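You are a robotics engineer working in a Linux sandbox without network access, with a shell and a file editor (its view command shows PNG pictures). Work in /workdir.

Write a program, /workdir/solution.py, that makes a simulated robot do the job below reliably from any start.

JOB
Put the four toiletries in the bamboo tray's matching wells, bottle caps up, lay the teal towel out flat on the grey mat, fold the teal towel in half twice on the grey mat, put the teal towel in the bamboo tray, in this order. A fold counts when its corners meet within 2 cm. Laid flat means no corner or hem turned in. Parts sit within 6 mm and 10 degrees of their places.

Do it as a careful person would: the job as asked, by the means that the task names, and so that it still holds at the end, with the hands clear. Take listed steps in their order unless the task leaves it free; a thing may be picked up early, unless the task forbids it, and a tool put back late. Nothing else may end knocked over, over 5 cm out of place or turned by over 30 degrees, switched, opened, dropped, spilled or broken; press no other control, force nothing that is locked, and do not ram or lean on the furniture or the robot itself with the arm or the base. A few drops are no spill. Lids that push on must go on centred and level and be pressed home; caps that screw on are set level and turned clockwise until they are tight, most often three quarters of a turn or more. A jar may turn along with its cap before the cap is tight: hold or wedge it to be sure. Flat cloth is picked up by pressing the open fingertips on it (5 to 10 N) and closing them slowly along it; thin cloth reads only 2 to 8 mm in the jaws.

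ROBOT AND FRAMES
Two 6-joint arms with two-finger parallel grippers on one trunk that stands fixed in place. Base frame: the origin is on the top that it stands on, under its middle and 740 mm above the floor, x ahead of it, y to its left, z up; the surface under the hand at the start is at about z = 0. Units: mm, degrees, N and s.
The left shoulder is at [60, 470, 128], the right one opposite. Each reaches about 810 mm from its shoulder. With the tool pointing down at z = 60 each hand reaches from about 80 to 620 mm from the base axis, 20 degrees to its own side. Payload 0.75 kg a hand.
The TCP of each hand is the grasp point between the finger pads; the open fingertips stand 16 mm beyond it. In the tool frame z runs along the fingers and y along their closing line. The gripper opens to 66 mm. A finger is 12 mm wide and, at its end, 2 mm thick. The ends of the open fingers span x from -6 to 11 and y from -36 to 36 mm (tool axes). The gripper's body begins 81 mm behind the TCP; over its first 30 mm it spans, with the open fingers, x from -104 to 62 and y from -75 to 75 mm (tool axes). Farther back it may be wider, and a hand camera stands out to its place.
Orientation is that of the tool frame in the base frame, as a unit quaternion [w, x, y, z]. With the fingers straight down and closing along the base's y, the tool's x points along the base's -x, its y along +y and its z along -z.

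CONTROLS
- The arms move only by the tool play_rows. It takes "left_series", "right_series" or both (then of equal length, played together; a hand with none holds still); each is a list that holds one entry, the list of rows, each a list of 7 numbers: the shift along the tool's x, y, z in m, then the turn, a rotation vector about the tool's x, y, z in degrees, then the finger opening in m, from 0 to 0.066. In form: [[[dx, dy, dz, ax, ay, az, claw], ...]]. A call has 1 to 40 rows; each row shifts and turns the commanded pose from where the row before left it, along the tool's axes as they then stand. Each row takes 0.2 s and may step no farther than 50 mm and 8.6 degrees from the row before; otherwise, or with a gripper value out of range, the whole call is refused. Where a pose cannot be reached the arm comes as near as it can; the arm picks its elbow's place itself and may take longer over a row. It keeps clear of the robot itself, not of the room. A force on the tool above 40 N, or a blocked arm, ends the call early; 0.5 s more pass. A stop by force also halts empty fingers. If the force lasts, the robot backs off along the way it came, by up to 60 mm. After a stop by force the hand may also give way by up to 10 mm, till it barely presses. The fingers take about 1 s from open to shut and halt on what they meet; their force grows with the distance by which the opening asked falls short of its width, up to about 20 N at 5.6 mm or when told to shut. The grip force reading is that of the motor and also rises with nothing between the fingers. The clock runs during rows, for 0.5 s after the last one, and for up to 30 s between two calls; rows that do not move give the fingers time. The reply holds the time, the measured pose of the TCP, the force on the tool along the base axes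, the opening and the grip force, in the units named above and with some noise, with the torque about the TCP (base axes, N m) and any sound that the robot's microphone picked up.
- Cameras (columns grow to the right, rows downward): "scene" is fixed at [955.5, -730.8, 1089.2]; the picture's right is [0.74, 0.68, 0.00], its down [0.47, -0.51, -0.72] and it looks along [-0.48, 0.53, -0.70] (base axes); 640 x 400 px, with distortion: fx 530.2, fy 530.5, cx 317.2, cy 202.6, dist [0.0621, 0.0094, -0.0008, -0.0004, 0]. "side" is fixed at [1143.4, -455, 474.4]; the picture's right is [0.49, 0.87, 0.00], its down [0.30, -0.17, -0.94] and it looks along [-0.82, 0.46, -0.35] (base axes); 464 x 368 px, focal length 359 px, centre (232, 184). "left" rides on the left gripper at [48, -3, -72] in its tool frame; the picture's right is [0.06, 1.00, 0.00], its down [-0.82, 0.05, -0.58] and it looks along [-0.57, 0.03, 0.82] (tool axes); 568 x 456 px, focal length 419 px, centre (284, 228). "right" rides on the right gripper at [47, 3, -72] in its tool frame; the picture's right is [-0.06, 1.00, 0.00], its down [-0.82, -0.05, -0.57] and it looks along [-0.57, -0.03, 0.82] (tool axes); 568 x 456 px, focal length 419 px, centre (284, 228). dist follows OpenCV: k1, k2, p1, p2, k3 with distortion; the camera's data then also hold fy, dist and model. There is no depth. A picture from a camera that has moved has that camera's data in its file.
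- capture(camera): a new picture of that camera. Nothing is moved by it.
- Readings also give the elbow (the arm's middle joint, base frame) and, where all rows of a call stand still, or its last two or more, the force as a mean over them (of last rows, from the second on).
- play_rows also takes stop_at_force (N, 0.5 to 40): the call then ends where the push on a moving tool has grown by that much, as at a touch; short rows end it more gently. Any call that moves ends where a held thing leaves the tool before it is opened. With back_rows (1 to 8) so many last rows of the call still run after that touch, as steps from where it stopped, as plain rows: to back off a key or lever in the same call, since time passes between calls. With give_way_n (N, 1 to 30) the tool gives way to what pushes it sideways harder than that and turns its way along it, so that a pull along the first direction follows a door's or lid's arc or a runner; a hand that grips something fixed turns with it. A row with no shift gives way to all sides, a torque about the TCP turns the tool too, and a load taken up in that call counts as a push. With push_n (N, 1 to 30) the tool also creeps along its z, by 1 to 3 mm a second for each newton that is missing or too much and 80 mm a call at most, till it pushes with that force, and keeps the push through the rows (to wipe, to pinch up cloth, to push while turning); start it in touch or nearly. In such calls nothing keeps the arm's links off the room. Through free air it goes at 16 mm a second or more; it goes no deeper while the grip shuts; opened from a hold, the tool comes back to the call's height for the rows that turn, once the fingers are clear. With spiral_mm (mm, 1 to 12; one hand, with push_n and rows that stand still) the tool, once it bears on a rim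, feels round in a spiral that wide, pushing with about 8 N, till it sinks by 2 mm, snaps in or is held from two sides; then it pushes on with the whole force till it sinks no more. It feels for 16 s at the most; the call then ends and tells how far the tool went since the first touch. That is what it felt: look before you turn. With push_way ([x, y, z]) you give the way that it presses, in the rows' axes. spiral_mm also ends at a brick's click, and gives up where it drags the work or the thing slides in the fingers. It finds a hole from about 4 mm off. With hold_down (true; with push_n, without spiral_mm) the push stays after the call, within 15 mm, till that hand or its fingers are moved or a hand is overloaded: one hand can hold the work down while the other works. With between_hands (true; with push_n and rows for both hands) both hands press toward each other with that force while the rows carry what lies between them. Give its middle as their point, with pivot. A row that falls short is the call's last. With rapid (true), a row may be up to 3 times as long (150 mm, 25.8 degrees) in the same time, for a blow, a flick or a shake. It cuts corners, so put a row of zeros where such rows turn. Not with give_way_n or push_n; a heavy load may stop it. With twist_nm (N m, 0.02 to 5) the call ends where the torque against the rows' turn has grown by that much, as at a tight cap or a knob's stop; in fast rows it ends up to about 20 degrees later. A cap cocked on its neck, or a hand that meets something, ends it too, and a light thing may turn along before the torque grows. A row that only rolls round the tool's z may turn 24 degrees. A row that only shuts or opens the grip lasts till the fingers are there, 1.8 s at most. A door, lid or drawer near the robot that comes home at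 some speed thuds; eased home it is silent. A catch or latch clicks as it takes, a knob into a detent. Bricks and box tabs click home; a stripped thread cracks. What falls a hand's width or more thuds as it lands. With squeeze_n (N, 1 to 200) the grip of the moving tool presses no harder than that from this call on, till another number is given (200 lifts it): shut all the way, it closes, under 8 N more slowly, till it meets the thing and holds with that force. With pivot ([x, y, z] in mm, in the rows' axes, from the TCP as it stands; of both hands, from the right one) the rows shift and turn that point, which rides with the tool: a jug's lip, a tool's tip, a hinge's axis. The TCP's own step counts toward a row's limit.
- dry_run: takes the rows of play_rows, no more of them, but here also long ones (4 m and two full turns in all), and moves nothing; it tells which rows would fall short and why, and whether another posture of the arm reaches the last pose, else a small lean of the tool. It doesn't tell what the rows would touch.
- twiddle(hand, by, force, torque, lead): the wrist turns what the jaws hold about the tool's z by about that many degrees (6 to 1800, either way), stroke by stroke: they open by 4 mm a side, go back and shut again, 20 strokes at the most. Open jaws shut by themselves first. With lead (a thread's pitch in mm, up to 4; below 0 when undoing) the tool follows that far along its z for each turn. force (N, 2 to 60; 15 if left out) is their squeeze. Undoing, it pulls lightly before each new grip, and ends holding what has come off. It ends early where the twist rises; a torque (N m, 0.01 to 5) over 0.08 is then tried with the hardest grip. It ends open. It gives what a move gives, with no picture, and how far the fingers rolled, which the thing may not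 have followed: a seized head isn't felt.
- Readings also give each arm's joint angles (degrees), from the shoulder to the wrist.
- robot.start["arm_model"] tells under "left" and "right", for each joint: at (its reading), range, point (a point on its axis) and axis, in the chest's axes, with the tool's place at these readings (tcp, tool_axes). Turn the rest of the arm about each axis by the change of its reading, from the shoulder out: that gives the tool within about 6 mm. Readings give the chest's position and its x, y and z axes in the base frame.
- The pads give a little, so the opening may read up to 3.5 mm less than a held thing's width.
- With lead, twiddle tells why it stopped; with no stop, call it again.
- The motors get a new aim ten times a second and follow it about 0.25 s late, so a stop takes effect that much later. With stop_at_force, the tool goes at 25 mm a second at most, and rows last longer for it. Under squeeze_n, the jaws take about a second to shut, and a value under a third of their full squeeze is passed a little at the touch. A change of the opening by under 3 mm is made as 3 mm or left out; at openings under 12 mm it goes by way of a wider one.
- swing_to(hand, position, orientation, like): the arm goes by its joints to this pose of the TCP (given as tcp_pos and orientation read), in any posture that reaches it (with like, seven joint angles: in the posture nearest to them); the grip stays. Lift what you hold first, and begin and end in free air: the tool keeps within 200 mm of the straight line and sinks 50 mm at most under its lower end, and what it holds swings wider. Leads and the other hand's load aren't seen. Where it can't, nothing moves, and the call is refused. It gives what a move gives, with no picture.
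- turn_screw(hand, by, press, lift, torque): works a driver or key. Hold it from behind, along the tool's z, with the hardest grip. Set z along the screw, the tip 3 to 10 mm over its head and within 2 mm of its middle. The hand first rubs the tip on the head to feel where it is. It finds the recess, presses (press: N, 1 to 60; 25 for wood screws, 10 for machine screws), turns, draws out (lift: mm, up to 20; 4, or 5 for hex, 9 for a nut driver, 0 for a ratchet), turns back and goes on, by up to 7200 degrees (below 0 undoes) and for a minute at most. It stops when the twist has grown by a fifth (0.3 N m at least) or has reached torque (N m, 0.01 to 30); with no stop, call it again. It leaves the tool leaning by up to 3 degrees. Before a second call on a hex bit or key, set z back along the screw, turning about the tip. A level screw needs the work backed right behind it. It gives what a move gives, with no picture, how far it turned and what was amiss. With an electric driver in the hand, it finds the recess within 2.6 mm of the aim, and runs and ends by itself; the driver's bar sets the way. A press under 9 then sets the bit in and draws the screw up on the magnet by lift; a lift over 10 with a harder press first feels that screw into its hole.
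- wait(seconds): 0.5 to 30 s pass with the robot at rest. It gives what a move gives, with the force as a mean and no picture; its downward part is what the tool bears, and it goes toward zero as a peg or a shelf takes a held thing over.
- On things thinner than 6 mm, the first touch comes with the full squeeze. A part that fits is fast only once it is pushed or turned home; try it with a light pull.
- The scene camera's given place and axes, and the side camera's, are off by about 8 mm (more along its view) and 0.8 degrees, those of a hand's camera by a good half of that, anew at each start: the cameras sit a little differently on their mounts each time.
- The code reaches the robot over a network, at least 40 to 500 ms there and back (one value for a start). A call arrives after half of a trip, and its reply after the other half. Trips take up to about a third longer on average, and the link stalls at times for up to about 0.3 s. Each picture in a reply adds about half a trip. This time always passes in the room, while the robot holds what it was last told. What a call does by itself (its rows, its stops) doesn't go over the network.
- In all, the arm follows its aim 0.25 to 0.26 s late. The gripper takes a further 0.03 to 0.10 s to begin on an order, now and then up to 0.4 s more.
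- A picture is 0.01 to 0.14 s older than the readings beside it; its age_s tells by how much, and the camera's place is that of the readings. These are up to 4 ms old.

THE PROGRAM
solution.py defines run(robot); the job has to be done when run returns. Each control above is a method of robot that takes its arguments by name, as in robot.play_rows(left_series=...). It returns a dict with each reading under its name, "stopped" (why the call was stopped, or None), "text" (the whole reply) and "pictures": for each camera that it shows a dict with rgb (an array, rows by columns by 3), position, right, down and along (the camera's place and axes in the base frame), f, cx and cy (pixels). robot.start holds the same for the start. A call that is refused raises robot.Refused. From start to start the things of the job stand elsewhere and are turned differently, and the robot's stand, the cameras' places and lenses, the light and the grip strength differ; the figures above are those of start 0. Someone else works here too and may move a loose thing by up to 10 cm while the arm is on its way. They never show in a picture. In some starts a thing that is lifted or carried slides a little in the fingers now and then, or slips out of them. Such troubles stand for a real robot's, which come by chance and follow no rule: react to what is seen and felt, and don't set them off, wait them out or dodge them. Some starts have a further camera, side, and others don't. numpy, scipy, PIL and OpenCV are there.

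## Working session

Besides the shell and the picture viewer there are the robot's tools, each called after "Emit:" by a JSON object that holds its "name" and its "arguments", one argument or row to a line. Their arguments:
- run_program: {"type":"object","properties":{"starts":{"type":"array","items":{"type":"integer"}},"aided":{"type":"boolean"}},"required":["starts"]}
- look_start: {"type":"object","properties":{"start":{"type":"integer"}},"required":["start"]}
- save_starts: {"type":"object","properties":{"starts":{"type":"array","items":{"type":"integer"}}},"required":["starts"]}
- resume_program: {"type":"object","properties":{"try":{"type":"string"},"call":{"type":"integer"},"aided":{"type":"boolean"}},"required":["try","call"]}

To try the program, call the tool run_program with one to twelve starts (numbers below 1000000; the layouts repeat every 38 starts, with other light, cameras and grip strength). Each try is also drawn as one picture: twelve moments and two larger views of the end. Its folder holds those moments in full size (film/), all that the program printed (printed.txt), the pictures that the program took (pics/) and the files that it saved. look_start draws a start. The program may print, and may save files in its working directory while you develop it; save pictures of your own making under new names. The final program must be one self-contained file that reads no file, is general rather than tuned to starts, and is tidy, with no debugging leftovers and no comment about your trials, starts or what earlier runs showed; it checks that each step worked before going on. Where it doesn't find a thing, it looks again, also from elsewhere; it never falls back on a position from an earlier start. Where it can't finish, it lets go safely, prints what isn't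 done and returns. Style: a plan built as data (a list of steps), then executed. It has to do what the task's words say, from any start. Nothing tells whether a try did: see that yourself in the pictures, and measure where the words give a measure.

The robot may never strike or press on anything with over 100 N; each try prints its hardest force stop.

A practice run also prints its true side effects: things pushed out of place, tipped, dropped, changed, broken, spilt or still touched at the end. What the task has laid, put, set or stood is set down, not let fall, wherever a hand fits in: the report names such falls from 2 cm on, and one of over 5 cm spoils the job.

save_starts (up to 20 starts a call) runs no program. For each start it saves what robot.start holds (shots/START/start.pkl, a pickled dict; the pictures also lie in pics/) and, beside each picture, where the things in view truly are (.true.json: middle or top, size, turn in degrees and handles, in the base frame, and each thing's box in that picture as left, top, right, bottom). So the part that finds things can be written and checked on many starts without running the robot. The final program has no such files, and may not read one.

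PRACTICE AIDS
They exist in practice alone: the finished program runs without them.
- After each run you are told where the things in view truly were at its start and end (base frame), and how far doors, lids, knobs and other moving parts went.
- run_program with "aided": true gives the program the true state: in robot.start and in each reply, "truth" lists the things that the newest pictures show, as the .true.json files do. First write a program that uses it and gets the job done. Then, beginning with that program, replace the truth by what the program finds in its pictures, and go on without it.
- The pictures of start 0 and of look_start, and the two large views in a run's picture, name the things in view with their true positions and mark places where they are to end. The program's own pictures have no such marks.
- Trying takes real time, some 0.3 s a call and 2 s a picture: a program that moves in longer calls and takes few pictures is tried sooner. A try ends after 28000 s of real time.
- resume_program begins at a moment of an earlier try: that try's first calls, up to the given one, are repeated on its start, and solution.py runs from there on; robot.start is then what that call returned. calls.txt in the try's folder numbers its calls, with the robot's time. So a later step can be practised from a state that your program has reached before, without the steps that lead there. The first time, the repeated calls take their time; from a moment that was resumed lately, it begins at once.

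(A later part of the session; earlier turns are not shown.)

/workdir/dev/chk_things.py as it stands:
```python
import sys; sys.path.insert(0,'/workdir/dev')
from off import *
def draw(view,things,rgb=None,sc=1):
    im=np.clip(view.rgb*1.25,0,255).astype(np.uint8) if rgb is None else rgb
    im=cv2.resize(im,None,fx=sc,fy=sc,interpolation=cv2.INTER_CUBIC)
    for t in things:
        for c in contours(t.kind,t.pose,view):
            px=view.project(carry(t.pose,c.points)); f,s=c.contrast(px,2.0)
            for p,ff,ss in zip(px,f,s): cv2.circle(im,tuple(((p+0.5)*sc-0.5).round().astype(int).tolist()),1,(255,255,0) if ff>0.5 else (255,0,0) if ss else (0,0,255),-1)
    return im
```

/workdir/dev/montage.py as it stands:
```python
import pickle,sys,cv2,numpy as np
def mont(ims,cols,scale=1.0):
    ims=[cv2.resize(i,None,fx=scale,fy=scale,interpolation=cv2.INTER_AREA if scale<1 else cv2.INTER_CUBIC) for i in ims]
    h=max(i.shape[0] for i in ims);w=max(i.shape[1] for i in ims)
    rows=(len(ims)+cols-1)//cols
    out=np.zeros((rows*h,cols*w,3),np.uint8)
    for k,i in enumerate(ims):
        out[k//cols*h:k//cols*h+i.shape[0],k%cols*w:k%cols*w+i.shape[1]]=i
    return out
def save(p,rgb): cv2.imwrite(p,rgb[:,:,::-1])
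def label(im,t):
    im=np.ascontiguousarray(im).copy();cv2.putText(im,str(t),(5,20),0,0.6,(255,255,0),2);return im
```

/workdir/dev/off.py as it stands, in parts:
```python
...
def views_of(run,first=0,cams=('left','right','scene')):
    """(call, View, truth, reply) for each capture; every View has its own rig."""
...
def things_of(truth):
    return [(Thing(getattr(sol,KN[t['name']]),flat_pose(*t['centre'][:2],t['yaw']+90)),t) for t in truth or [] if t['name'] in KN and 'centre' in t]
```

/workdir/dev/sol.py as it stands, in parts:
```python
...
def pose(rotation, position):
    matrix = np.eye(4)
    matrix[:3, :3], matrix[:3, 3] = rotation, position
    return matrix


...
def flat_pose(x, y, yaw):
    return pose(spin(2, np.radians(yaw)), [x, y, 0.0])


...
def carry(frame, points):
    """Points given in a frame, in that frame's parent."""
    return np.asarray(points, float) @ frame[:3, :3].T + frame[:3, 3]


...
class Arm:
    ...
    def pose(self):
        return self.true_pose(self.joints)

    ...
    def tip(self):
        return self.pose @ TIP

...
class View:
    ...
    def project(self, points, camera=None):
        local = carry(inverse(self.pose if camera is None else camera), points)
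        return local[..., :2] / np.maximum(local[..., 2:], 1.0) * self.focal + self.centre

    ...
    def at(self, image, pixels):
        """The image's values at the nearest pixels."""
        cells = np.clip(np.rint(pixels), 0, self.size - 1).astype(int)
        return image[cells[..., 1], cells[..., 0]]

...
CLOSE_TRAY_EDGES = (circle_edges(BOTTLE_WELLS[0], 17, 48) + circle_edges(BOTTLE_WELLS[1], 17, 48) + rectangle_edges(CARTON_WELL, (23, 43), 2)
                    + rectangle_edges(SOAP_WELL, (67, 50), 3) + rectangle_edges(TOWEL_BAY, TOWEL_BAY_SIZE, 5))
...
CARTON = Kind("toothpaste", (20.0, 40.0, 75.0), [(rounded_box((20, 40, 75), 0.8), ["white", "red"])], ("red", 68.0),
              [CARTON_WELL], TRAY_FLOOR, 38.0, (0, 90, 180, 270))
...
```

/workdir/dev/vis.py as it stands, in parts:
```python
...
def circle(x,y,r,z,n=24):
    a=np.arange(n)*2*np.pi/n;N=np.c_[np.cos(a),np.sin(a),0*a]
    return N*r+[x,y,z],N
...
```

Emit:
{"name": "run_program", "arguments": {
  "starts": [1,24,28,25,40,41,42,44,47,48,49,51],
  "aided": true
}}

```text
start 1: the program ran to its end; ended at 191 s after 109 calls; force stops 0; side effects: none; picture: runs/024_start1/film.png
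truly, at the start (base frame, mm): boxed soap middle [526.0, 456.0, 11.0], turned 27.0 degrees; toothpaste carton middle [566.0, 204.0, 38.0], turned -102.0 degrees; little shampoo bottle middle [520.0, 274.0, 39.0], turned 68.0 degrees; little shampoo bottle middle [421.0, 573.0, 39.0], turned 33.0 degrees; teal towel middle [398.0, -383.0, 21.0], its own corners [[405.0, -428.0, 3.0], [307.0, -450.0, 10.0], [436.0, -258.0, 3.0], [533.0, -410.0, 3.0]], 32% lying open; grey mat top [385.0, -30.0, 0.0], turned 90.0 degrees; bamboo tray top [338.0, 391.0, 6.0], turned 90.0 degrees; bamboo tray middle [338.0, 360.0, 12.0], turned 90.0 degrees
truly, at the end (base frame, mm): boxed soap middle [420.0, 259.0, 27.0], turned -90.0 degrees; toothpaste carton middle [346.0, 260.0, 44.0], turned -90.0 degrees; little shampoo bottle middle [238.0, 260.0, 45.0], turned 53.0 degrees; little shampoo bottle middle [294.0, 258.0, 45.0], turned -62.0 degrees; teal towel middle [398.0, -383.0, 21.0], its own corners [[405.0, -428.0, 3.0], [307.0, -450.0, 10.0], [436.0, -258.0, 3.0], [533.0, -410.0, 3.0]], 32% lying open; grey mat top [385.0, -30.0, 0.0], turned 90.0 degrees; bamboo tray top [338.0, 391.0, 6.0], turned 90.0 degrees; bamboo tray middle [338.0, 360.0, 12.0], turned 90.0 degrees

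start 24: the program ran to its end; ended at 223 s after 151 calls; force stops 0; side effects: none; picture: runs/024_start24/film.png
truly, at the start (base frame, mm): boxed soap middle [587.0, 204.0, 11.0], turned 164.0 degrees; toothpaste carton middle [429.0, 537.0, 38.0], turned 144.0 degrees; little shampoo bottle middle [560.0, 432.0, 39.0], turned -12.0 degrees; little shampoo bottle middle [576.0, 332.0, 39.0], turned -89.0 degrees; teal towel middle [399.0, -403.0, 20.0], its own corners [[427.0, -431.0, 3.0], [360.0, -513.0, 16.0], [344.0, -287.0, 3.0], [534.0, -332.0, 5.0]], 33% lying open; grey mat top [435.0, -80.0, 0.0], turned 90.0 degrees; bamboo tray top [388.0, 341.0, 6.0], turned 90.0 degrees; bamboo tray middle [388.0, 310.0, 12.0], turned 90.0 degrees
truly, at the end (base frame, mm): boxed soap middle [471.0, 206.0, 27.0], turned 90.0 degrees; toothpaste carton middle [392.0, 204.0, 52.0], turned 88.0 degrees; little shampoo bottle middle [341.0, 207.0, 45.0], turned -43.0 degrees; little shampoo bottle middle [286.0, 205.0, 45.0], turned -105.0 degrees; teal towel middle [399.0, -403.0, 20.0], its own corners [[427.0, -431.0, 3.0], [360.0, -513.0, 16.0], [344.0, -287.0, 3.0], [534.0, -332.0, 5.0]], 33% lying open; grey mat top [435.0, -80.0, 0.0], turned 90.0 degrees; bamboo tray top [389.0, 338.0, 6.0], turned 89.0 degrees; bamboo tray middle [389.0, 307.0, 12.0], turned 89.0 degrees

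start 28: the program ran to its end; ended at 177 s after 122 calls; force stops 0; side effects: none; picture: runs/024_start28/film.png
truly, at the start (base frame, mm): boxed soap middle [530.0, 334.0, 11.0], turned -65.0 degrees; toothpaste carton middle [530.0, 628.0, 38.0], turned -156.0 degrees; little shampoo bottle middle [512.0, 517.0, 39.0], turned -173.0 degrees; little shampoo bottle middle [534.0, 440.0, 39.0], turned 144.0 degrees; teal towel middle [340.0, -344.0, 20.0], its own corners [[363.0, -382.0, 3.0], [259.0, -434.0, 17.0], [321.0, -210.0, 4.0], [477.0, -330.0, 3.0]], 33% lying open; grey mat top [385.0, 20.0, 0.0], turned 90.0 degrees; bamboo tray top [338.0, 441.0, 6.0], turned 90.0 degrees; bamboo tray middle [338.0, 410.0, 12.0], turned 90.0 degrees
truly, at the end (base frame, mm): boxed soap middle [422.0, 309.0, 27.0], turned -90.0 degrees; toothpaste carton middle [346.0, 308.0, 44.0], turned 90.0 degrees; little shampoo bottle middle [293.0, 308.0, 45.0], turned 141.0 degrees; little shampoo bottle middle [236.0, 309.0, 45.0], turned 69.0 degrees; teal towel middle [340.0, -344.0, 20.0], its own corners [[363.0, -382.0, 3.0], [259.0, -434.0, 17.0], [321.0, -210.0, 4.0], [477.0, -330.0, 3.0]], 33% lying open; grey mat top [385.0, 20.0, 0.0], turned 90.0 degrees; bamboo tray top [338.0, 441.0, 6.0], turned 90.0 degrees; bamboo tray middle [338.0, 410.0, 12.0], turned 90.0 degrees

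start 25: the program ran to its end; ended at 328 s after 190 calls; force stops 0; side effects: none; picture: runs/024_start25/film.png
truly, at the start (base frame, mm): boxed soap middle [565.0, 237.0, 11.0], turned -5.0 degrees; toothpaste carton middle [458.0, 536.0, 38.0], turned -37.0 degrees; little shampoo bottle middle [628.0, 216.0, 39.0], turned 138.0 degrees; little shampoo bottle middle [588.0, 384.0, 39.0], turned -22.0 degrees; teal towel middle [443.0, -355.0, 21.0], its own corners [[472.0, -383.0, 3.0], [405.0, -462.0, 11.0], [388.0, -227.0, 3.0], [566.0, -297.0, 3.0]], 32% lying open; grey mat top [435.0, -80.0, 0.0], turned 90.0 degrees; bamboo tray top [388.0, 341.0, 6.0], turned 90.0 degrees; bamboo tray middle [388.0, 310.0, 12.0], turned 90.0 degrees
truly, at the end (base frame, mm): boxed soap middle [473.0, 208.0, 27.0], turned -90.0 degrees; toothpaste carton middle [397.0, 209.0, 44.0], turned -90.0 degrees; little shampoo bottle middle [343.0, 208.0, 45.0], turned -43.0 degrees; little shampoo bottle middle [285.0, 207.0, 45.0], turned -51.0 degrees; teal towel middle [443.0, -355.0, 21.0], its own corners [[472.0, -383.0, 3.0], [405.0, -462.0, 11.0], [388.0, -227.0, 3.0], [566.0, -297.0, 3.0]], 32% lying open; grey mat top [435.0, -80.0, 0.0], turned 90.0 degrees; bamboo tray top [388.0, 341.0, 6.0], turned 90.0 degrees; bamboo tray middle [388.0, 310.0, 12.0], turned 90.0 degrees

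start 40: the program ran to its end; ended at 314 s after 199 calls; force stops 0; side effects: none; picture: runs/024_start40/film.png
truly, at the start (base frame, mm): boxed soap middle [529.0, 256.0, 11.0], turned 83.0 degrees; toothpaste carton middle [549.0, 385.0, 38.0], turned 10.0 degrees; little shampoo bottle middle [357.0, 556.0, 39.0], turned 119.0 degrees; little shampoo bottle middle [540.0, 462.0, 39.0], turned 42.0 degrees; teal towel middle [422.0, -357.0, 21.0], its own corners [[448.0, -384.0, 3.0], [376.0, -462.0, 10.0], [349.0, -208.0, 3.0], [566.0, -333.0, 3.0]], 35% lying open; grey mat top [385.0, -30.0, 0.0], turned 90.0 degrees; bamboo tray top [338.0, 391.0, 6.0], turned 90.0 degrees; bamboo tray middle [338.0, 360.0, 12.0], turned 90.0 degrees
truly, at the end (base frame, mm): boxed soap middle [529.0, 256.0, 11.0], turned 83.0 degrees; toothpaste carton middle [549.0, 385.0, 38.0], turned 10.0 degrees; little shampoo bottle middle [357.0, 556.0, 39.0], turned 119.0 degrees; little shampoo bottle middle [540.0, 462.0, 39.0], turned 42.0 degrees; teal towel middle [422.0, -357.0, 21.0], its own corners [[448.0, -384.0, 3.0], [376.0, -462.0, 10.0], [349.0, -208.0, 3.0], [566.0, -333.0, 3.0]], 35% lying open; grey mat top [385.0, -30.0, 0.0], turned 90.0 degrees; bamboo tray top [338.0, 391.0, 6.0], turned 90.0 degrees; bamboo tray middle [338.0, 360.0, 12.0], turned 90.0 degrees

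start 41: the program ran to its end; ended at 161 s after 109 calls; force stops 0; side effects: none; picture: runs/024_start41/film.png
truly, at the start (base frame, mm): boxed soap middle [536.0, 225.0, 11.0], turned 174.0 degrees; toothpaste carton middle [516.0, 326.0, 38.0], turned -106.0 degrees; little shampoo bottle middle [484.0, 562.0, 39.0], turned -95.0 degrees; little shampoo bottle middle [523.0, 493.0, 39.0], turned -88.0 degrees; teal towel middle [416.0, -374.0, 20.0], its own corners [[431.0, -411.0, 2.0], [329.0, -455.0, 19.0], [398.0, -223.0, 3.0], [560.0, -387.0, 3.0]], 34% lying open; grey mat top [385.0, -30.0, 0.0], turned 90.0 degrees; bamboo tray top [338.0, 391.0, 6.0], turned 90.0 degrees; bamboo tray middle [338.0, 360.0, 12.0], turned 90.0 degrees
truly, at the end (base frame, mm): boxed soap middle [421.0, 259.0, 27.0], turned 90.0 degrees; toothpaste carton middle [346.0, 259.0, 44.0], turned -90.0 degrees; little shampoo bottle middle [293.0, 259.0, 45.0], turned 175.0 degrees; little shampoo bottle middle [236.0, 259.0, 45.0], turned -132.0 degrees; teal towel middle [416.0, -374.0, 20.0], its own corners [[431.0, -411.0, 2.0], [329.0, -455.0, 19.0], [398.0, -223.0, 3.0], [560.0, -387.0, 3.0]], 34% lying open; grey mat top [385.0, -30.0, 0.0], turned 90.0 degrees; bamboo tray top [338.0, 391.0, 6.0], turned 90.0 degrees; bamboo tray middle [338.0, 360.0, 12.0], turned 90.0 degrees

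start 42: the program ran to its end; ended at 160 s after 109 calls; force stops 0; side effects: none; picture: runs/024_start42/film.png
truly, at the start (base frame, mm): boxed soap middle [573.0, 216.0, 11.0], turned -23.0 degrees; toothpaste carton middle [592.0, 471.0, 38.0], turned 156.0 degrees; little shampoo bottle middle [613.0, 358.0, 39.0], turned -162.0 degrees; little shampoo bottle middle [560.0, 286.0, 39.0], turned 9.0 degrees; teal towel middle [461.0, -357.0, 21.0], its own corners [[486.0, -393.0, 3.0], [401.0, -457.0, 14.0], [407.0, -224.0, 3.0], [603.0, -326.0, 3.0]], 32% lying open; grey mat top [435.0, -80.0, 0.0], turned 90.0 degrees; bamboo tray top [388.0, 341.0, 6.0], turned 90.0 degrees; bamboo tray middle [388.0, 310.0, 12.0], turned 90.0 degrees
truly, at the end (base frame, mm): boxed soap middle [472.0, 209.0, 27.0], turned -90.0 degrees; toothpaste carton middle [397.0, 210.0, 44.0], turned 90.0 degrees; little shampoo bottle middle [344.0, 209.0, 45.0], turned 169.0 degrees; little shampoo bottle middle [286.0, 209.0, 45.0], turned -36.0 degrees; teal towel middle [461.0, -357.0, 21.0], its own corners [[486.0, -393.0, 3.0], [401.0, -457.0, 14.0], [407.0, -224.0, 3.0], [603.0, -326.0, 3.0]], 32% lying open; grey mat top [435.0, -80.0, 0.0], turned 90.0 degrees; bamboo tray top [388.0, 341.0, 6.0], turned 90.0 degrees; bamboo tray middle [388.0, 310.0, 12.0], turned 90.0 degrees

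start 44: the program ran to its end; ended at 314 s after 199 calls; force stops 0; side effects: none; picture: runs/024_start44/film.png
truly, at the start (base frame, mm): boxed soap middle [567.0, 199.0, 11.0], turned 173.0 degrees; toothpaste carton middle [596.0, 340.0, 38.0], turned -178.0 degrees; little shampoo bottle middle [415.0, 507.0, 39.0], turned 162.0 degrees; little shampoo bottle middle [596.0, 483.0, 39.0], turned -140.0 degrees; teal towel middle [431.0, -429.0, 20.0], its own corners [[432.0, -471.0, 3.0], [323.0, -478.0, 17.0], [480.0, -307.0, 3.0], [565.0, -487.0, 3.0]], 33% lying open; grey mat top [435.0, -80.0, 0.0], turned 90.0 degrees; bamboo tray top [388.0, 341.0, 6.0], turned 90.0 degrees; bamboo tray middle [388.0, 310.0, 12.0], turned 90.0 degrees
truly, at the end (base frame, mm): boxed soap middle [567.0, 199.0, 11.0], turned 173.0 degrees; toothpaste carton middle [596.0, 340.0, 38.0], turned -178.0 degrees; little shampoo bottle middle [415.0, 507.0, 39.0], turned 162.0 degrees; little shampoo bottle middle [596.0, 483.0, 39.0], turned -140.0 degrees; teal towel middle [431.0, -429.0, 20.0], its own corners [[432.0, -471.0, 3.0], [323.0, -478.0, 17.0], [480.0, -307.0, 3.0], [565.0, -487.0, 3.0]], 33% lying open; grey mat top [435.0, -80.0, 0.0], turned 90.0 degrees; bamboo tray top [388.0, 341.0, 6.0], turned 90.0 degrees; bamboo tray middle [388.0, 310.0, 12.0], turned 90.0 degrees

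start 47: the program ran to its end; ended at 183 s after 128 calls; force stops 0; side effects: none; picture: runs/024_start47/film.png
truly, at the start (base frame, mm): boxed soap middle [537.0, 223.0, 11.0], turned -68.0 degrees; toothpaste carton middle [520.0, 398.0, 38.0], turned 166.0 degrees; little shampoo bottle middle [433.0, 551.0, 39.0], turned -137.0 degrees; little shampoo bottle middle [556.0, 465.0, 39.0], turned -144.0 degrees; teal towel middle [429.0, -360.0, 22.0], its own corners [[444.0, -400.0, 3.0], [343.0, -438.0, 13.0], [443.0, -229.0, 3.0], [545.0, -376.0, 4.0]], 30% lying open; grey mat top [385.0, -30.0, 0.0], turned 90.0 degrees; bamboo tray top [338.0, 391.0, 6.0], turned 90.0 degrees; bamboo tray middle [338.0, 360.0, 12.0], turned 90.0 degrees
truly, at the end (base frame, mm): boxed soap middle [421.0, 259.0, 27.0], turned -90.0 degrees; toothpaste carton middle [347.0, 260.0, 44.0], turned 90.0 degrees; little shampoo bottle middle [294.0, 260.0, 45.0], turned -138.0 degrees; little shampoo bottle middle [236.0, 258.0, 45.0], turned 171.0 degrees; teal towel middle [429.0, -360.0, 22.0], its own corners [[444.0, -400.0, 3.0], [343.0, -438.0, 13.0], [443.0, -229.0, 3.0], [545.0, -376.0, 4.0]], 30% lying open; grey mat top [385.0, -30.0, 0.0], turned 90.0 degrees; bamboo tray top [338.0, 391.0, 6.0], turned 90.0 degrees; bamboo tray middle [338.0, 360.0, 12.0], turned 90.0 degrees

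start 48: the program ran to its end; ended at 173 s after 109 calls; force stops 0; side effects: none; picture: runs/024_start48/film.png
truly, at the start (base frame, mm): boxed soap middle [518.0, 402.0, 11.0], turned 2.0 degrees; toothpaste carton middle [553.0, 293.0, 38.0], turned 72.0 degrees; little shampoo bottle middle [466.0, 529.0, 39.0], turned -1.0 degrees; little shampoo bottle middle [528.0, 565.0, 39.0], turned -25.0 degrees; teal towel middle [429.0, -368.0, 22.0], its own corners [[458.0, -401.0, 3.0], [375.0, -468.0, 11.0], [402.0, -242.0, 3.0], [545.0, -331.0, 4.0]], 31% lying open; grey mat top [385.0, -30.0, 0.0], turned 90.0 degrees; bamboo tray top [338.0, 391.0, 6.0], turned 90.0 degrees; bamboo tray middle [338.0, 360.0, 12.0], turned 90.0 degrees
truly, at the end (base frame, mm): boxed soap middle [422.0, 257.0, 27.0], turned -90.0 degrees; toothpaste carton middle [346.0, 260.0, 44.0], turned 90.0 degrees; little shampoo bottle middle [236.0, 258.0, 45.0], turned -80.0 degrees; little shampoo bottle middle [294.0, 257.0, 45.0], turned -115.0 degrees; teal towel middle [429.0, -368.0, 22.0], its own corners [[458.0, -401.0, 3.0], [375.0, -468.0, 11.0], [402.0, -242.0, 3.0], [545.0, -331.0, 4.0]], 31% lying open; grey mat top [385.0, -30.0, 0.0], turned 90.0 degrees; bamboo tray top [338.0, 391.0, 6.0], turned 90.0 degrees; bamboo tray middle [338.0, 360.0, 12.0], turned 90.0 degrees

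start 49: the program ran to its end; ended at 206 s after 109 calls; force stops 0; side effects: none; picture: runs/024_start49/film.png
truly, at the start (base frame, mm): boxed soap middle [573.0, 194.0, 11.0], turned 26.0 degrees; toothpaste carton middle [541.0, 486.0, 38.0], turned 141.0 degrees; little shampoo bottle middle [556.0, 293.0, 39.0], turned -102.0 degrees; little shampoo bottle middle [620.0, 361.0, 39.0], turned 45.0 degrees; teal towel middle [402.0, -459.0, 22.0], its own corners [[429.0, -487.0, 3.0], [353.0, -562.0, 14.0], [361.0, -335.0, 3.0], [542.0, -417.0, 3.0]], 31% lying open; grey mat top [435.0, -80.0, 0.0], turned 90.0 degrees; bamboo tray top [388.0, 341.0, 6.0], turned 90.0 degrees; bamboo tray middle [388.0, 310.0, 12.0], turned 90.0 degrees
truly, at the end (base frame, mm): boxed soap middle [472.0, 210.0, 27.0], turned -90.0 degrees; toothpaste carton middle [396.0, 209.0, 44.0], turned 90.0 degrees; little shampoo bottle middle [286.0, 208.0, 45.0], turned -117.0 degrees; little shampoo bottle middle [344.0, 210.0, 45.0], turned 14.0 degrees; teal towel middle [402.0, -459.0, 22.0], its own corners [[429.0, -487.0, 3.0], [353.0, -562.0, 14.0], [361.0, -335.0, 3.0], [542.0, -417.0, 3.0]], 31% lying open; grey mat top [435.0, -80.0, 0.0], turned 90.0 degrees; bamboo tray top [388.0, 341.0, 6.0], turned 90.0 degrees; bamboo tray middle [388.0, 310.0, 12.0], turned 90.0 degrees

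start 51: the program ran to its end; ended at 204 s after 109 calls; force stops 0; side effects: none; picture: runs/024_start51/film.png
truly, at the start (base frame, mm): boxed soap middle [555.0, 222.0, 11.0], turned -180.0 degrees; toothpaste carton middle [534.0, 308.0, 38.0], turned -19.0 degrees; little shampoo bottle middle [551.0, 422.0, 39.0], turned -107.0 degrees; little shampoo bottle middle [561.0, 492.0, 39.0], turned 123.0 degrees; teal towel middle [414.0, -422.0, 20.0], its own corners [[439.0, -445.0, 2.0], [372.0, -528.0, 14.0], [358.0, -302.0, 3.0], [548.0, -373.0, 3.0]], 33% lying open; grey mat top [385.0, -30.0, 0.0], turned 90.0 degrees; bamboo tray top [338.0, 391.0, 6.0], turned 90.0 degrees; bamboo tray middle [338.0, 360.0, 12.0], turned 90.0 degrees
truly, at the end (base frame, mm): boxed soap middle [422.0, 257.0, 27.0], turned 90.0 degrees; toothpaste carton middle [347.0, 259.0, 44.0], turned -90.0 degrees; little shampoo bottle middle [237.0, 258.0, 45.0], turned -136.0 degrees; little shampoo bottle middle [294.0, 258.0, 45.0], turned 94.0 degrees; teal towel middle [414.0, -422.0, 20.0], its own corners [[439.0, -445.0, 2.0], [372.0, -528.0, 14.0], [358.0, -302.0, 3.0], [548.0, -373.0, 3.0]], 33% lying open; grey mat top [385.0, -30.0, 0.0], turned 90.0 degrees; bamboo tray top [338.0, 391.0, 6.0], turned 90.0 degrees; bamboo tray middle [338.0, 360.0, 12.0], turned 90.0 degrees
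```

```bash
cd /workdir; for s in 40 44; do echo == $s; cut -c1-200 runs/024_start$s/dbg.txt | head -32; done; echo == 24; cut -c1-200 runs/024_start24/dbg.txt | grep -A22 'choose.*tooth' | head -80
```

```text
== 40
[21 25s] KEPT cal.pkl call 21
[33 42s] follow [ 0.4 -0. ] 572
[33 42s]   cand shampoo False [353.5 558.1  39.4] 1.0 0.91
[33 42s]   cand shampoo False [536.5 463.1  39.4] 1.0 0.88
[33 42s]   cand shampoo False [536.5 463.1  39.3] 1.0 0.88
[33 42s]   cand soap False [525.1 256.8  11.8] 1.0 0.85
[45 64s] follow [-0.2 -0.1] 1369
[45 64s]   cand shampoo False [353.5 557.6  39.7] 1.0 0.9
[45 64s]   cand shampoo False [536.5 463.   39.4] 1.0 0.87
[45 64s]   cand shampoo False [536.5 463.   39.5] 1.0 0.87
[45 64s]   cand soap False [524.9 256.9  12. ] 1.0 0.87
[45 64s]   cand soap False [524.9 256.9  12. ] 1.0 0.87
[45 64s] FAILED not found: toothpaste
[55 78s] follow [0.1 0.3] 572
[55 78s]   cand shampoo False [353.6 558.1  39.4] 1.0 0.92
[55 78s]   cand shampoo False [536.7 463.3  39.4] 1.0 0.87
[55 78s]   cand shampoo False [536.8 463.3  39.3] 1.0 0.86
[55 78s]   cand soap False [525.  257.1  11.9] 1.0 0.92
[67 99s] follow [-0.1 -0.2] 1365
[67 99s]   cand shampoo False [353.5 557.5  40.1] 1.0 0.9
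[67 99s]   cand shampoo False [536.8 463.3  39.5] 1.0 0.85
[67 99s]   cand shampoo False [536.8 463.3  39.4] 1.0 0.85
[67 99s]   cand soap False [524.8 257.1  12.1] 1.0 0.9
[67 99s]   cand soap False [524.8 257.1  12.1] 1.0 0.9
[67 99s] FAILED not found: toothpaste
[77 113s] follow [ 0.1 -0.1] 579
[77 113s]   cand shampoo False [353.5 558.3  39.4] 1.0 0.92
[77 113s]   cand shampoo False [536.7 463.3  39.5] 1.0 0.88
[77 113s]   cand shampoo False [536.7 463.3  39.4] 1.0 0.88
[77 113s]   cand soap False [525.1 256.9  11.6] 1.0 0.86
[89 135s] follow [-0.2 -0.1] 1366
[89 135s]   cand shampoo False [353.6 557.5  40.1] 1.0 0.9
== 44
[21 25s] KEPT cal.pkl call 21
[33 43s] follow [0.3 0.2] 604
[33 43s]   cand shampoo False [589.6 486.2  38.7] 1.0 0.91
[33 43s]   cand shampoo False [407.8 508.7  39.2] 1.0 0.91
[33 43s]   cand shampoo False [586.8 484.   39. ] 1.0 0.62
[33 43s]   cand soap False [561.4 201.1  11.3] 1.0 0.85
[45 65s] follow [-0.  -0.3] 1557
[45 65s]   cand shampoo False [588.5 485.2  40. ] 1.0 0.91
[45 65s]   cand shampoo False [407.8 508.1  39.9] 1.0 0.91
[45 65s]   cand shampoo False [577.1 476.3  38.8] 1.0 0.25
[45 65s]   cand soap False [561.4 200.8  11.2] 1.0 0.9
[45 65s] FAILED not found: toothpaste
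[55 78s] follow [0.  0.1] 594
[55 78s]   cand shampoo False [589.5 486.1  39.2] 1.0 0.91
[55 78s]   cand shampoo False [408.  508.9  39.4] 1.0 0.91
[55 78s]   cand shampoo False [586.7 483.8  39.2] 1.0 0.58
[55 78s]   cand soap False [561.3 200.9  11.1] 1.0 0.88
[67 100s] follow [-0.  -0.1] 1548
[67 100s]   cand shampoo False [588.4 485.2  40.3] 1.0 0.91
[67 100s]   cand shampoo False [407.9 508.3  40.1] 1.0 0.9
[67 100s]   cand shampoo False [586.8 483.8  39. ] 1.0 0.55
[67 100s]   cand soap False [561.6 200.7  10.9] 1.0 0.91
[67 100s] FAILED not found: toothpaste
[77 114s] follow [-0.   0.3] 592
[77 114s]   cand shampoo False [589.9 486.6  38.9] 1.0 0.91
[77 114s]   cand shampoo False [408.1 509.3  39.3] 1.0 0.91
[77 114s]   cand shampoo False [577.8 476.8  38.9] 1.0 0.28
[77 114s]   cand soap False [561.3 201.   11.3] 1.0 0.85
[89 136s] follow [-0.  -0.3] 1543
[89 136s]   cand shampoo False [588.3 485.2  40.7] 1.0 0.91
[89 136s]   cand shampoo False [408.  508.2  40.5] 1.0 0.9
[89 136s]   cand shampoo False [577.3 476.2  38.8] 1.0 0.25
== 24
[109 155s] choose stood_up toothpaste [433.  537.5  38.7] [ 0.3  0.5 -0.8] -1
[111 161s] close toothpaste [ 0.1 -0.9  0.7] 1.0
[114 166s] at [0.1 0.4 0.6]
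[115 168s] grip 38.1 40.01
[117 174s] hold [ 1.  -0.2  1.5] [ 0.3  1.4 -0.2] 1.0
[122 181s] choose into_well toothpaste [507.3  88.9  38. ] [ 0.1  0.1 -1. ] -58
[124 183s] close toothpaste [ 0.5 -0.2  0.5] 0.98
[127 188s] at [ 0.6 -0.4 -0.5]
[128 190s] grip 38.1 40.0
[130 194s] hold [-0.4  0.1  1.7] [ 0.1  0.7 -0.1] 0.98
[130 194s] tray [-0.4 -0.2 -0.1] 52
[132 196s] hold [-35.5   0.    3.5] [  0.1 -23.5  -0.1] 1.0
[132 196s] tray [-0.4 -0.3 -0.1] 49
[135 200s] lined [-0.8  0.6 -1.1]
[136 202s] entered [ 2.1 -0.2  0.9]
[141 207s] follow [-0.7 -0.6] 43
[141 207s] seated [ 0.2  0.6 -0.1] [-1.   0.6 -1. ] 0.3
[141 207s] FAILED the toothpaste is not seen in its well
[151 223s] follow [0.7 0.9] 265
[151 223s] found toothpaste [397. 205.  42.] 1.0 True shampoo [288. 205.  46.] 1.0 True shampoo [343. 206.  46.] 1.0 True soap [474. 205.  28.] 1.0 True
[151 223s] KEPT state.pkl call 151
```

```bash
cd /workdir && cat > /tmp/a.py <<'E'
import sys; sys.path.insert(0,'/workdir/dev')
from off import *
ims=[]
for run in ('024_start40','024_start44'):
    V=[v for v in views_of(run,23,('left',)) if v[0]<=33]
    for i,v,t,d in V[1:4]:
        im=v.rgb.astype(np.uint8).copy(); im[v.paint['red']]=(255,255,0); ims.append(label(im,f'{run} {i}'))
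        for th,tt in things_of(t):
            if th.kind is CARTON:
                P=v.project(carry(th.pose,[[x,y,z] for x,y in ((-10,0),(0,-20),(0,0)) for z in (60,68,75)]))
                print(run,i,[(round(float(v.at(v.red,p)),2),round(float(v.at(v.yellow,p)),2),int(v.at(v.light,p))) for p in P])
save('/workdir/view/a.png',mont(ims,3,0.8))
E
python3 /tmp/a.py
```

```text
024_start40 27 [(0.0, 0.04, 20), (-0.0, -0.0, 20), (-0.03, 0.01, 18), (-0.02, -0.02, 17), (0.01, 0.04, 11), (-0.01, 0.02, 13), (-0.02, -0.01, 17), (-0.01, 0.0, 16), (-0.04, 0.0, 16)]
024_start40 29 [(0.05, 0.07, 43), (0.05, 0.05, 54), (0.07, 0.09, 43), (-0.03, -0.03, 157), (-0.03, -0.04, 159), (0.05, 0.13, 28), (-0.02, -0.03, 158), (-0.03, -0.03, 158), (-0.03, -0.03, 157)]
024_start40 31 [(-0.02, -0.02, 199), (-0.01, -0.01, 168), (0.07, 0.18, 43), (-0.05, 0.01, 26), (-0.01, 0.01, 26), (-0.03, -0.01, 26), (-0.01, 0.0, 140), (0.08, 0.2, 47), (0.07, 0.16, 43)]
024_start44 27 [(-0.08, -0.06, 23), (-0.09, -0.07, 22), (-0.07, -0.06, 22), (0.02, 0.15, 45), (-0.03, 0.04, 26), (-0.06, -0.1, 24), (-0.06, -0.07, 23), (-0.05, -0.06, 27), (-0.09, -0.07, 23)]
024_start44 29 [(-0.1, -0.11, 186), (-0.09, -0.1, 190), (-0.1, -0.11, 189), (-0.08, -0.05, 134), (-0.09, -0.08, 169), (-0.09, -0.1, 187), (-0.09, -0.11, 191), (-0.09, -0.11, 187), (-0.1, -0.11, 189)]
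024_start44 31 [(-0.08, -0.1, 201), (-0.09, -0.1, 203), (-0.08, -0.1, 202), (-0.06, -0.04, 129), (-0.08, -0.09, 203), (-0.09, -0.1, 205), (-0.08, -0.1, 203), (-0.08, -0.1, 204), (-0.08, -0.1, 207)]
```

View /workdir/view/a.png

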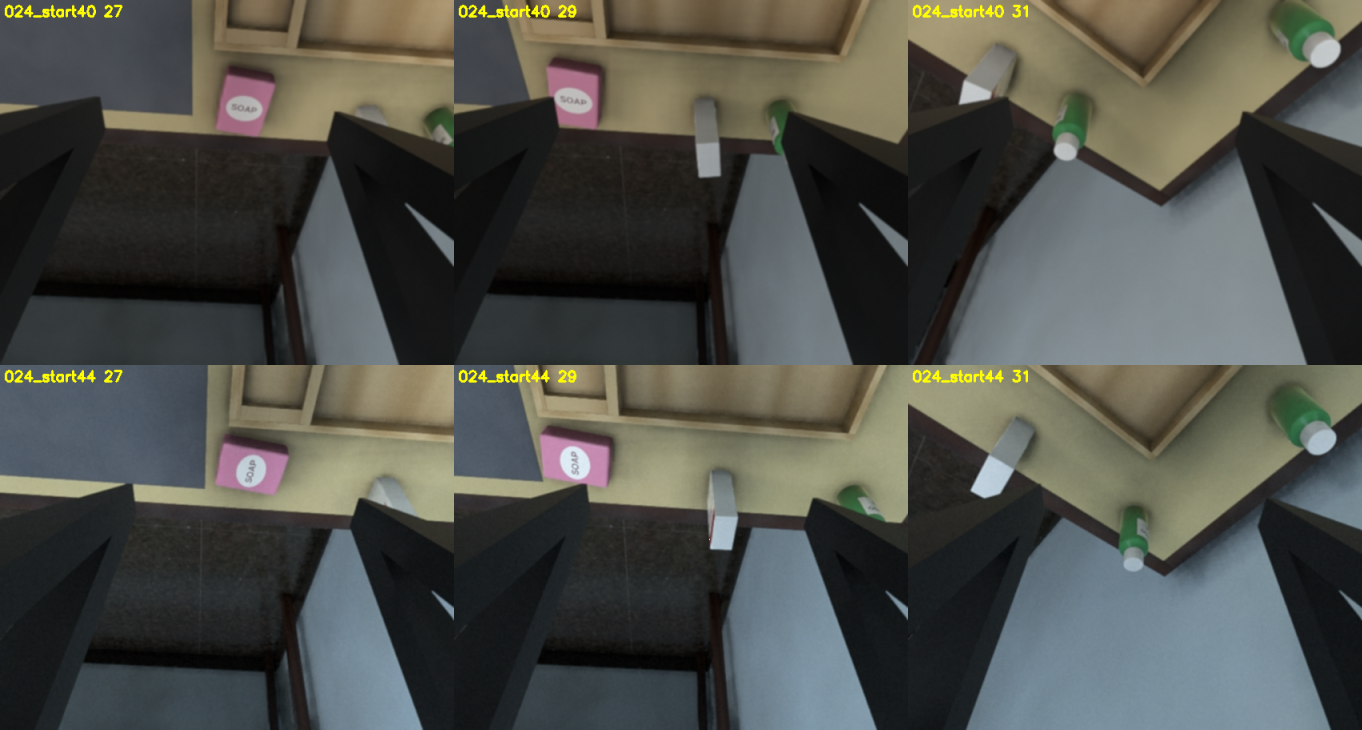

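```bash
cd /workdir && cat > /tmp/a.py <<'E'
import sys; sys.path.insert(0,'/workdir/dev')
from off import *
ims=[]
for i,v,t,d in views_of('024_start24',129,('left',)):
    ims.append(label(v.rgb.astype(np.uint8),f'{i}'))
    print(i,[(x['centre'],x.get('tilt'),x['yaw']) for x in t if 'tooth' in x['name']], v.arm.tip[:3,3], v.arm.pose[:3,2], v.gap)
save('/workdir/view/a.png',mont(ims[:6],3,0.8))
E
python3 /tmp/a.py; sed -n 130,142p runs/024_start24/calls.txt | cut -c1-200
```

```text
130 [([397.0, 206.0, 82.0], 0, 90.0)] [400.13 205.86  83.06] [ 0.14 -0.   -0.99] 38.1
132 [([396.0, 204.0, 69.0], 1, 90.0)] [399.4  203.71  74.23] [ 0.13 -0.   -0.99] 38.1
141 [([392.0, 204.0, 52.0], 59, 88.0)] [412.36 201.96 110.62] [ 0.51 -0.02 -0.86] 66.0
143 [([392.0, 204.0, 52.0], 59, 88.0)] [291.34 206.3  200.26] [-0.17 -0.   -0.99] 66.0
145 [([392.0, 204.0, 52.0], 59, 88.0)] [460.89 175.67 218.24] [ 0.17  0.   -0.99] 66.0
147 [([392.0, 204.0, 52.0], 59, 88.0)] [460.46 295.51 220.33] [ 0.18 -0.   -0.98] 66.0
149 [([392.0, 204.0, 52.0], 59, 88.0)] [462.18 376.93 221.33] [ 0.12  0.09 -0.99] 66.0
151 [([392.0, 204.0, 52.0], 59, 88.0)] [411.12 405.68 220.57] [ 0.    0.08 -1.  ] 66.0
130 194.1 s capture
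131 195.6 s play_rows
132 195.6 s capture
133 197.7 s play_rows
134 198.9 s play_rows
135 200.1 s play_rows
136 201.7 s play_rows
137 203.0 s play_rows
138 204.4 s play_rows
139 206.0 s play_rows
140 207.0 s play_rows
141 207.1 s capture
142 213.8 s play_rows
```

View /workdir/view/a.png

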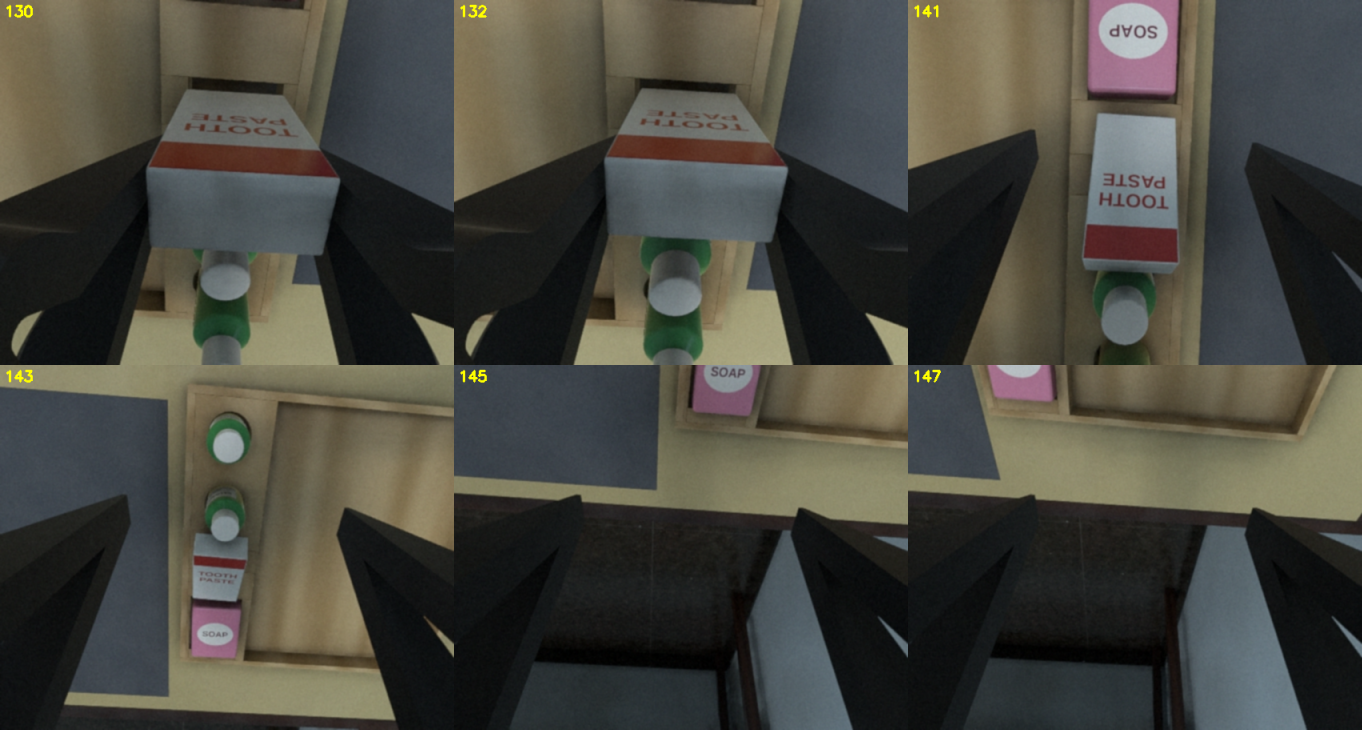

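```bash
cd /workdir && grep -h -E "seated|hold|close|lined|entered" runs/024_start*/dbg.txt | awk '{k=$3; v=$NF; if(k=="seated"||k=="hold"||k=="close") print k, v}' | sort | uniq -c | awk '{printf "%s:%s x%s; ", $2,$3,$1}'; echo; grep -h -E "lined|entered" runs/024_start*/dbg.txt | cut -d']' -f2- | tr '\n' ' '; echo; grep -h -E "FAILED|STOP" runs/024_start{1,25,28,41,42,47,48,49,51}/dbg.txt; cut -c1-150 runs/024_start25/dbg.txt | grep -E "choose|FAILED|found|hold|grip"
```

```text
close:0.91 x1; close:0.92 x1; close:0.93 x3; close:0.94 x3; close:0.95 x2; close:0.96 x2; close:0.97 x2; close:0.98 x5; close:0.99 x6; close:1.0 x21; hold:0.74 x2; hold:0.76 x1; hold:0.79 x2; hold:0.8 x2; hold:0.83 x2; hold:0.84 x1; hold:0.85 x1; hold:0.86 x1; hold:0.87 x2; hold:0.88 x2; hold:0.89 x9; hold:0.9 x2; hold:0.91 x2; hold:0.92 x2; hold:0.94 x5; hold:0.95 x4; hold:0.96 x4; hold:0.97 x3; hold:0.98 x14; hold:0.99 x17; hold:1.0 x14; seated:0.3 x1; seated:0.69 x1; seated:0.91 x1; seated:0.93 x3; seated:0.99 x1; seated:1.0 x33; 
 lined [-0.4  0.2 -1.2]  entered [ 0.7 -0.7  2.1]  lined [ 0.3 -1.2  0.1]  entered [0.8 0.3 0.5]  lined [ 0.2 -0.3 -0.1]  entered [ 0.7 -0.1 -0.1]  lined [-0.7  0.8 -0.6]  entered [-0.8  1.2 -0.2]  lined [-0.5 -2.3 -0.7]  entered [0.5 1.3 0.2]  lined [-0.3  1.8  0.6]  entered [-0.1  0.2  0.9]  lined [-0.2 -2.4  1.3]  entered [ 0.3 -0.8  1. ]  lined [-0.8  0.6 -1.1]  entered [ 2.1 -0.2  0.9]  lined [-0.1  0.5 -0.3]  entered [ 2.8 -3.   7.3]  lined [ 0.7 -0.3  1. ]  entered [ 2.6 -2.9  7.2]  lined [ 0.  -0.6  0.7]  entered [ 1.5 -2.8  7.2]  lined [1.7 0.6 0.4]  entered [ 4.2 -1.6  7.3]  lined [ 0.4 -0.1  0.8]  entered [ 1.  -0.9  0.2]  lined [ 0.4  1.  -0.4]  entered [ 0.4 -0.7  0.1]  lined [ 0.8 -0.2  0. ]  entered [-0.9  0.2 -0.9]  lined [ 0.3  0.5 -1.2]  entered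 [ 0.6 -0.3 -0.1]  lined [-0.1  0.6  0.5]  entered [ 0.4 -0.7 -0.3]  lined [-0.1 -0.9  0.4]  entered [-0.2 -0.4  0.4]  lined [ 0.3 -0.1 -0.2]  entered [ 0.3 -0.2  0.4]  lined [ 0.2  0.5 -0.1]  entered [ 0.5 -0.3 -0.4]  lined [-0.6 -0.3  0.4]  entered [-0.3 -0.7  0.1]  lined [ 0.  -0.3 -0.1]  entered [ 1.4 -0.1 -0.2]  lined [-0.3 -0.3 -0.1]  entered [-0.4  0.4  0. ]  lined [-1.1  0.8 -1.2]  entered [ 0.5 -1.3  0.5]  lined [ 0.3 -0.3  0.2]  entered [0.3 0.3 0.5]  lined [ 0.2 -0.6 -0.3]  entered [-0.4  0.2  0.4]  lined [ 0.1 -0.4 -0.1]  entered [-0.6 -0.8 -0.1]  lined [0.1 0.1 0.8]  entered [-0.4 -1.2  0.6]  lined [-0.8  0.6  0.1]  entered [0.1 0.1 0.5]  lined [-1.2 -0.3  0.7]  entered [1.1 0.9 0.1]  lined [-0.9 -0.7 -1.7]  entered [ 0.8 -0.3  2.2]  lined [-0.1  1.4 -2.5]  entered [-0.2 -1.5  1.5]  lined [-0.2  0.1  0.4]  entered [-0.3 -0.5  0.2]  lined [ 1.  -0.1  0.9]  entered [0.8 1.2 0.7]  lined [-0.4 -0.9 -1.2]  entered [0.2 1.  1.3]  lined [0.2 0.1 0.8]  entered [-0.  -1.6  1. ]  lined [0.1 0.6 0.9]  entered [ 1.3 -0.9 -0.1]  lined [1.5 0.3 0.2]  entered [ 0.1 -1.5  1.1]  lined [ 1.6 -1.3  2.2]  entered [-0.2  0.8  0.2]  lined [-1.3 -0.  -1.1]  entered [ 1.1 -0.9  1.5]  lined [-0.4 -1.3 -0.6]  entered [1.3 2.3 1.9]  lined [-0.3  0.5 -0.5]  entered [-0.  -0.4  0.1]  lined [0.3 0.2 1. ]  entered [-0.3 -0.1  0.6]  lined [-0.3 -0.6 -0.6]  entered [ 0.1 -0.2 -0.6] 
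[79 124s] FAILED the shampoo does not go into its well
[39 55s] FAILED the fingers did not close on the soap
[33 51s] found toothpaste [462. 534.  38.] 1.0 False shampoo [630. 214.  39.] 1.0 False shampoo [592. 383.  39.] 1.0 False soap [567. 235.  10.] 1.0 F
[33 51s] choose into_well shampoo [592.1 382.5  31.7] [-0. -0. -1.] -58
[39 65s] grip 28.4 30.14
[41 69s] hold [-0.2  0.  -0.1] [ 0.2  0.1 -0.1] 0.99
[43 71s] hold [-0. -0. -0.] [ 0.  -0.  -0.1] 1.0
[49 80s] hold [-0.7  0.4 -0.2] [-0.8 -1.  -0. ] 0.99
[51 82s] hold [0.  0.1 0. ] [-0.  0. -0.] 0.99
[57 90s] hold [-0.6  0.2 -0.1] [-0.4 -1.1 -0. ] 0.99
[59 92s] hold [0. 0. 0.] [-0.  0. -0.] 0.99
[65 101s] hold [-0.5  0.1 -0.1] [-0.2 -0.9 -0. ] 0.99
[67 103s] hold [-0.  0.  0.] [ 0. -0. -0.] 0.99
[74 114s] hold [-0.7  0.2 -0.5] [-0.4 -1.4 -0.1] 0.99
[79 124s] FAILED the shampoo does not go into its well
[101 165s] found toothpaste [462. 534.  38.] 1.0 False shampoo [367.  59.  40.] 1.0 False shampoo [630. 213.  40.] 1.0 False soap [567. 235.  11.] 1.0
[101 165s] choose into_well shampoo [367.3  59.1  32.6] [-0. -0. -1.] -78
[107 182s] grip 28.4 30.08
[109 184s] hold [-0.1 -0.1  0.9] [ 0.4  0.4 -0. ] 0.98
[111 187s] hold [ 0. -0. -0.] [-0.  0. -0.] 1.0
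[120 202s] choose into_well shampoo [630.  213.3  32.8] [ 0.3  0.  -1. ] -50
[126 213s] grip 28.1 30.02
[128 220s] hold [-0.4  0.   1.5] [0.1 0.8 0.1] 0.91
[130 222s] hold [ 0.  -0.1 -0. ] [0.1 0.  0.1] 0.94
[139 236s] choose into_well soap [567.5 235.   11. ] [-0.  0. -1.] -35
[145 249s] grip 45.0 46.01
[147 253s] hold [ 0.2 -0.   0.1] [ 0.2  0.2 -0.3] 0.94
[149 256s] hold [ 0. -0. -0.] [ 0.1 -0.1  0. ] 0.9
[158 270s] choose stood_up toothpaste [461.8 534.4  38.1] [ 0.3  0.5 -0.8] -15
[164 282s] grip 38.2 40.01
[166 289s] hold [1.8 0.  2. ] [ 0.2  1.5 -0. ] 1.0
[171 298s] choose into_well toothpaste [507.   88.1  38. ] [ 0.1  0.1 -1. ] -58
[177 307s] grip 38.2 40.0
[179 311s] hold [-0.5  0.2  1.3] [-0.1  0.7  0.1] 0.89
[181 313s] hold [0.  0.  0.1] [-0.   0.1  0. ] 0.92
```

```bash
cd /workdir && sed -n 1,30p runs/024_start25/dbg.txt | cut -c1-150 | grep -E "tray|follow|lined|entered|close|at "; cat > /tmp/a.py <<'E'
import sys; sys.path.insert(0,'/workdir/dev')
from chk_things import *
c=pickle.load(open('/workdir/runs/024_start25/cal.pkl','rb')); print(c['tray'],c['mat'])
ims=[]
for i,v,t,d in views_of('024_start25',40,('left',))[:4]:
    im=v.rgb.astype(np.uint8).copy()
    tray=flat_pose(*c['tray'])
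    for p in v.project(carry(tray,CLOSE_TRAY_EDGES.points)): cv2.circle(im,(int(p[0]),int(p[1])),1,(255,0,0),-1)
    ims.append(label(im,f'{i}'))
    print(i,[(x['name'][:8],x['centre'],x.get('tilt'),x['yaw']) for x in t if 'centre' in x and 'towel' not in x['name']], v.arm.tip[:3,3], v.arm.pose[:3,2], v.gap)
save('/workdir/view/a.png',mont(ims[:2],2,1.0))
E
python3 /tmp/a.py
```

```text
[33 51s] follow [6.3 0.4] 270
[35 57s] close shampoo [-0.6 -0.6 -0.3] 0.98
[38 63s] at [-0.5 -0.6 -1.7]
[41 69s] tray [ 0.5 -0.3  0.1] 3
[43 71s] tray [-0.1 -0.  -0. ] 2
[46 76s] lined [-0.1  0.5 -0.3]
[47 78s] entered [ 2.8 -3.   7.3]
[49 80s] tray [0.6 0.5 0.2] 5
[51 82s] tray [0.2 0.5 0.2] 6
[54 87s] lined [ 0.7 -0.3  1. ]
[374.9  308.59  -0.12] [436.43 -81.65  -0.21]
41 [('boxed so', [565.0, 237.0, 11.0], 0, -5.0), ('toothpas', [458.0, 536.0, 38.0], 0, -37.0), ('little s', [628.0, 216.0, 39.0], 0, 138.0), ('little s', [277.0, 207.0, 85.0], 1, -51.0), ('bamboo t', [388.0, 310.0, 12.0], 0, 90.0)] [279.89 207.02  74.32] [ 0. -0. -1.] 28.4
43 [('boxed so', [565.0, 237.0, 11.0], 0, -5.0), ('toothpas', [458.0, 536.0, 38.0], 0, -37.0), ('little s', [628.0, 216.0, 39.0], 0, 138.0), ('little s', [275.0, 209.0, 76.0], 0, -52.0), ('bamboo t', [388.0, 310.0, 12.0], 0, 90.0)] [277.41 208.14  65.62] [-0.01  0.01 -1.  ] 28.4
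49 [('boxed so', [565.0, 237.0, 11.0], 0, -5.0), ('toothpas', [458.0, 536.0, 38.0], 0, -37.0), ('little s', [628.0, 216.0, 39.0], 0, 138.0), ('little s', [275.0, 209.0, 81.0], 2, -51.0), ('bamboo t', [388.0, 310.0, 12.0], 0, 90.0)] [276.77 208.64  69.67] [-0.01  0.02 -1.  ] 28.4
51 [('boxed so', [565.0, 237.0, 11.0], 0, -5.0), ('toothpas', [458.0, 536.0, 38.0], 0, -37.0), ('little s', [628.0, 216.0, 39.0], 0, 138.0), ('little s', [276.0, 210.0, 74.0], 0, -52.0), ('bamboo t', [388.0, 310.0, 12.0], 0, 90.0)] [278.3  209.24  62.52] [ 0.01 -0.01 -1.  ] 28.4
```

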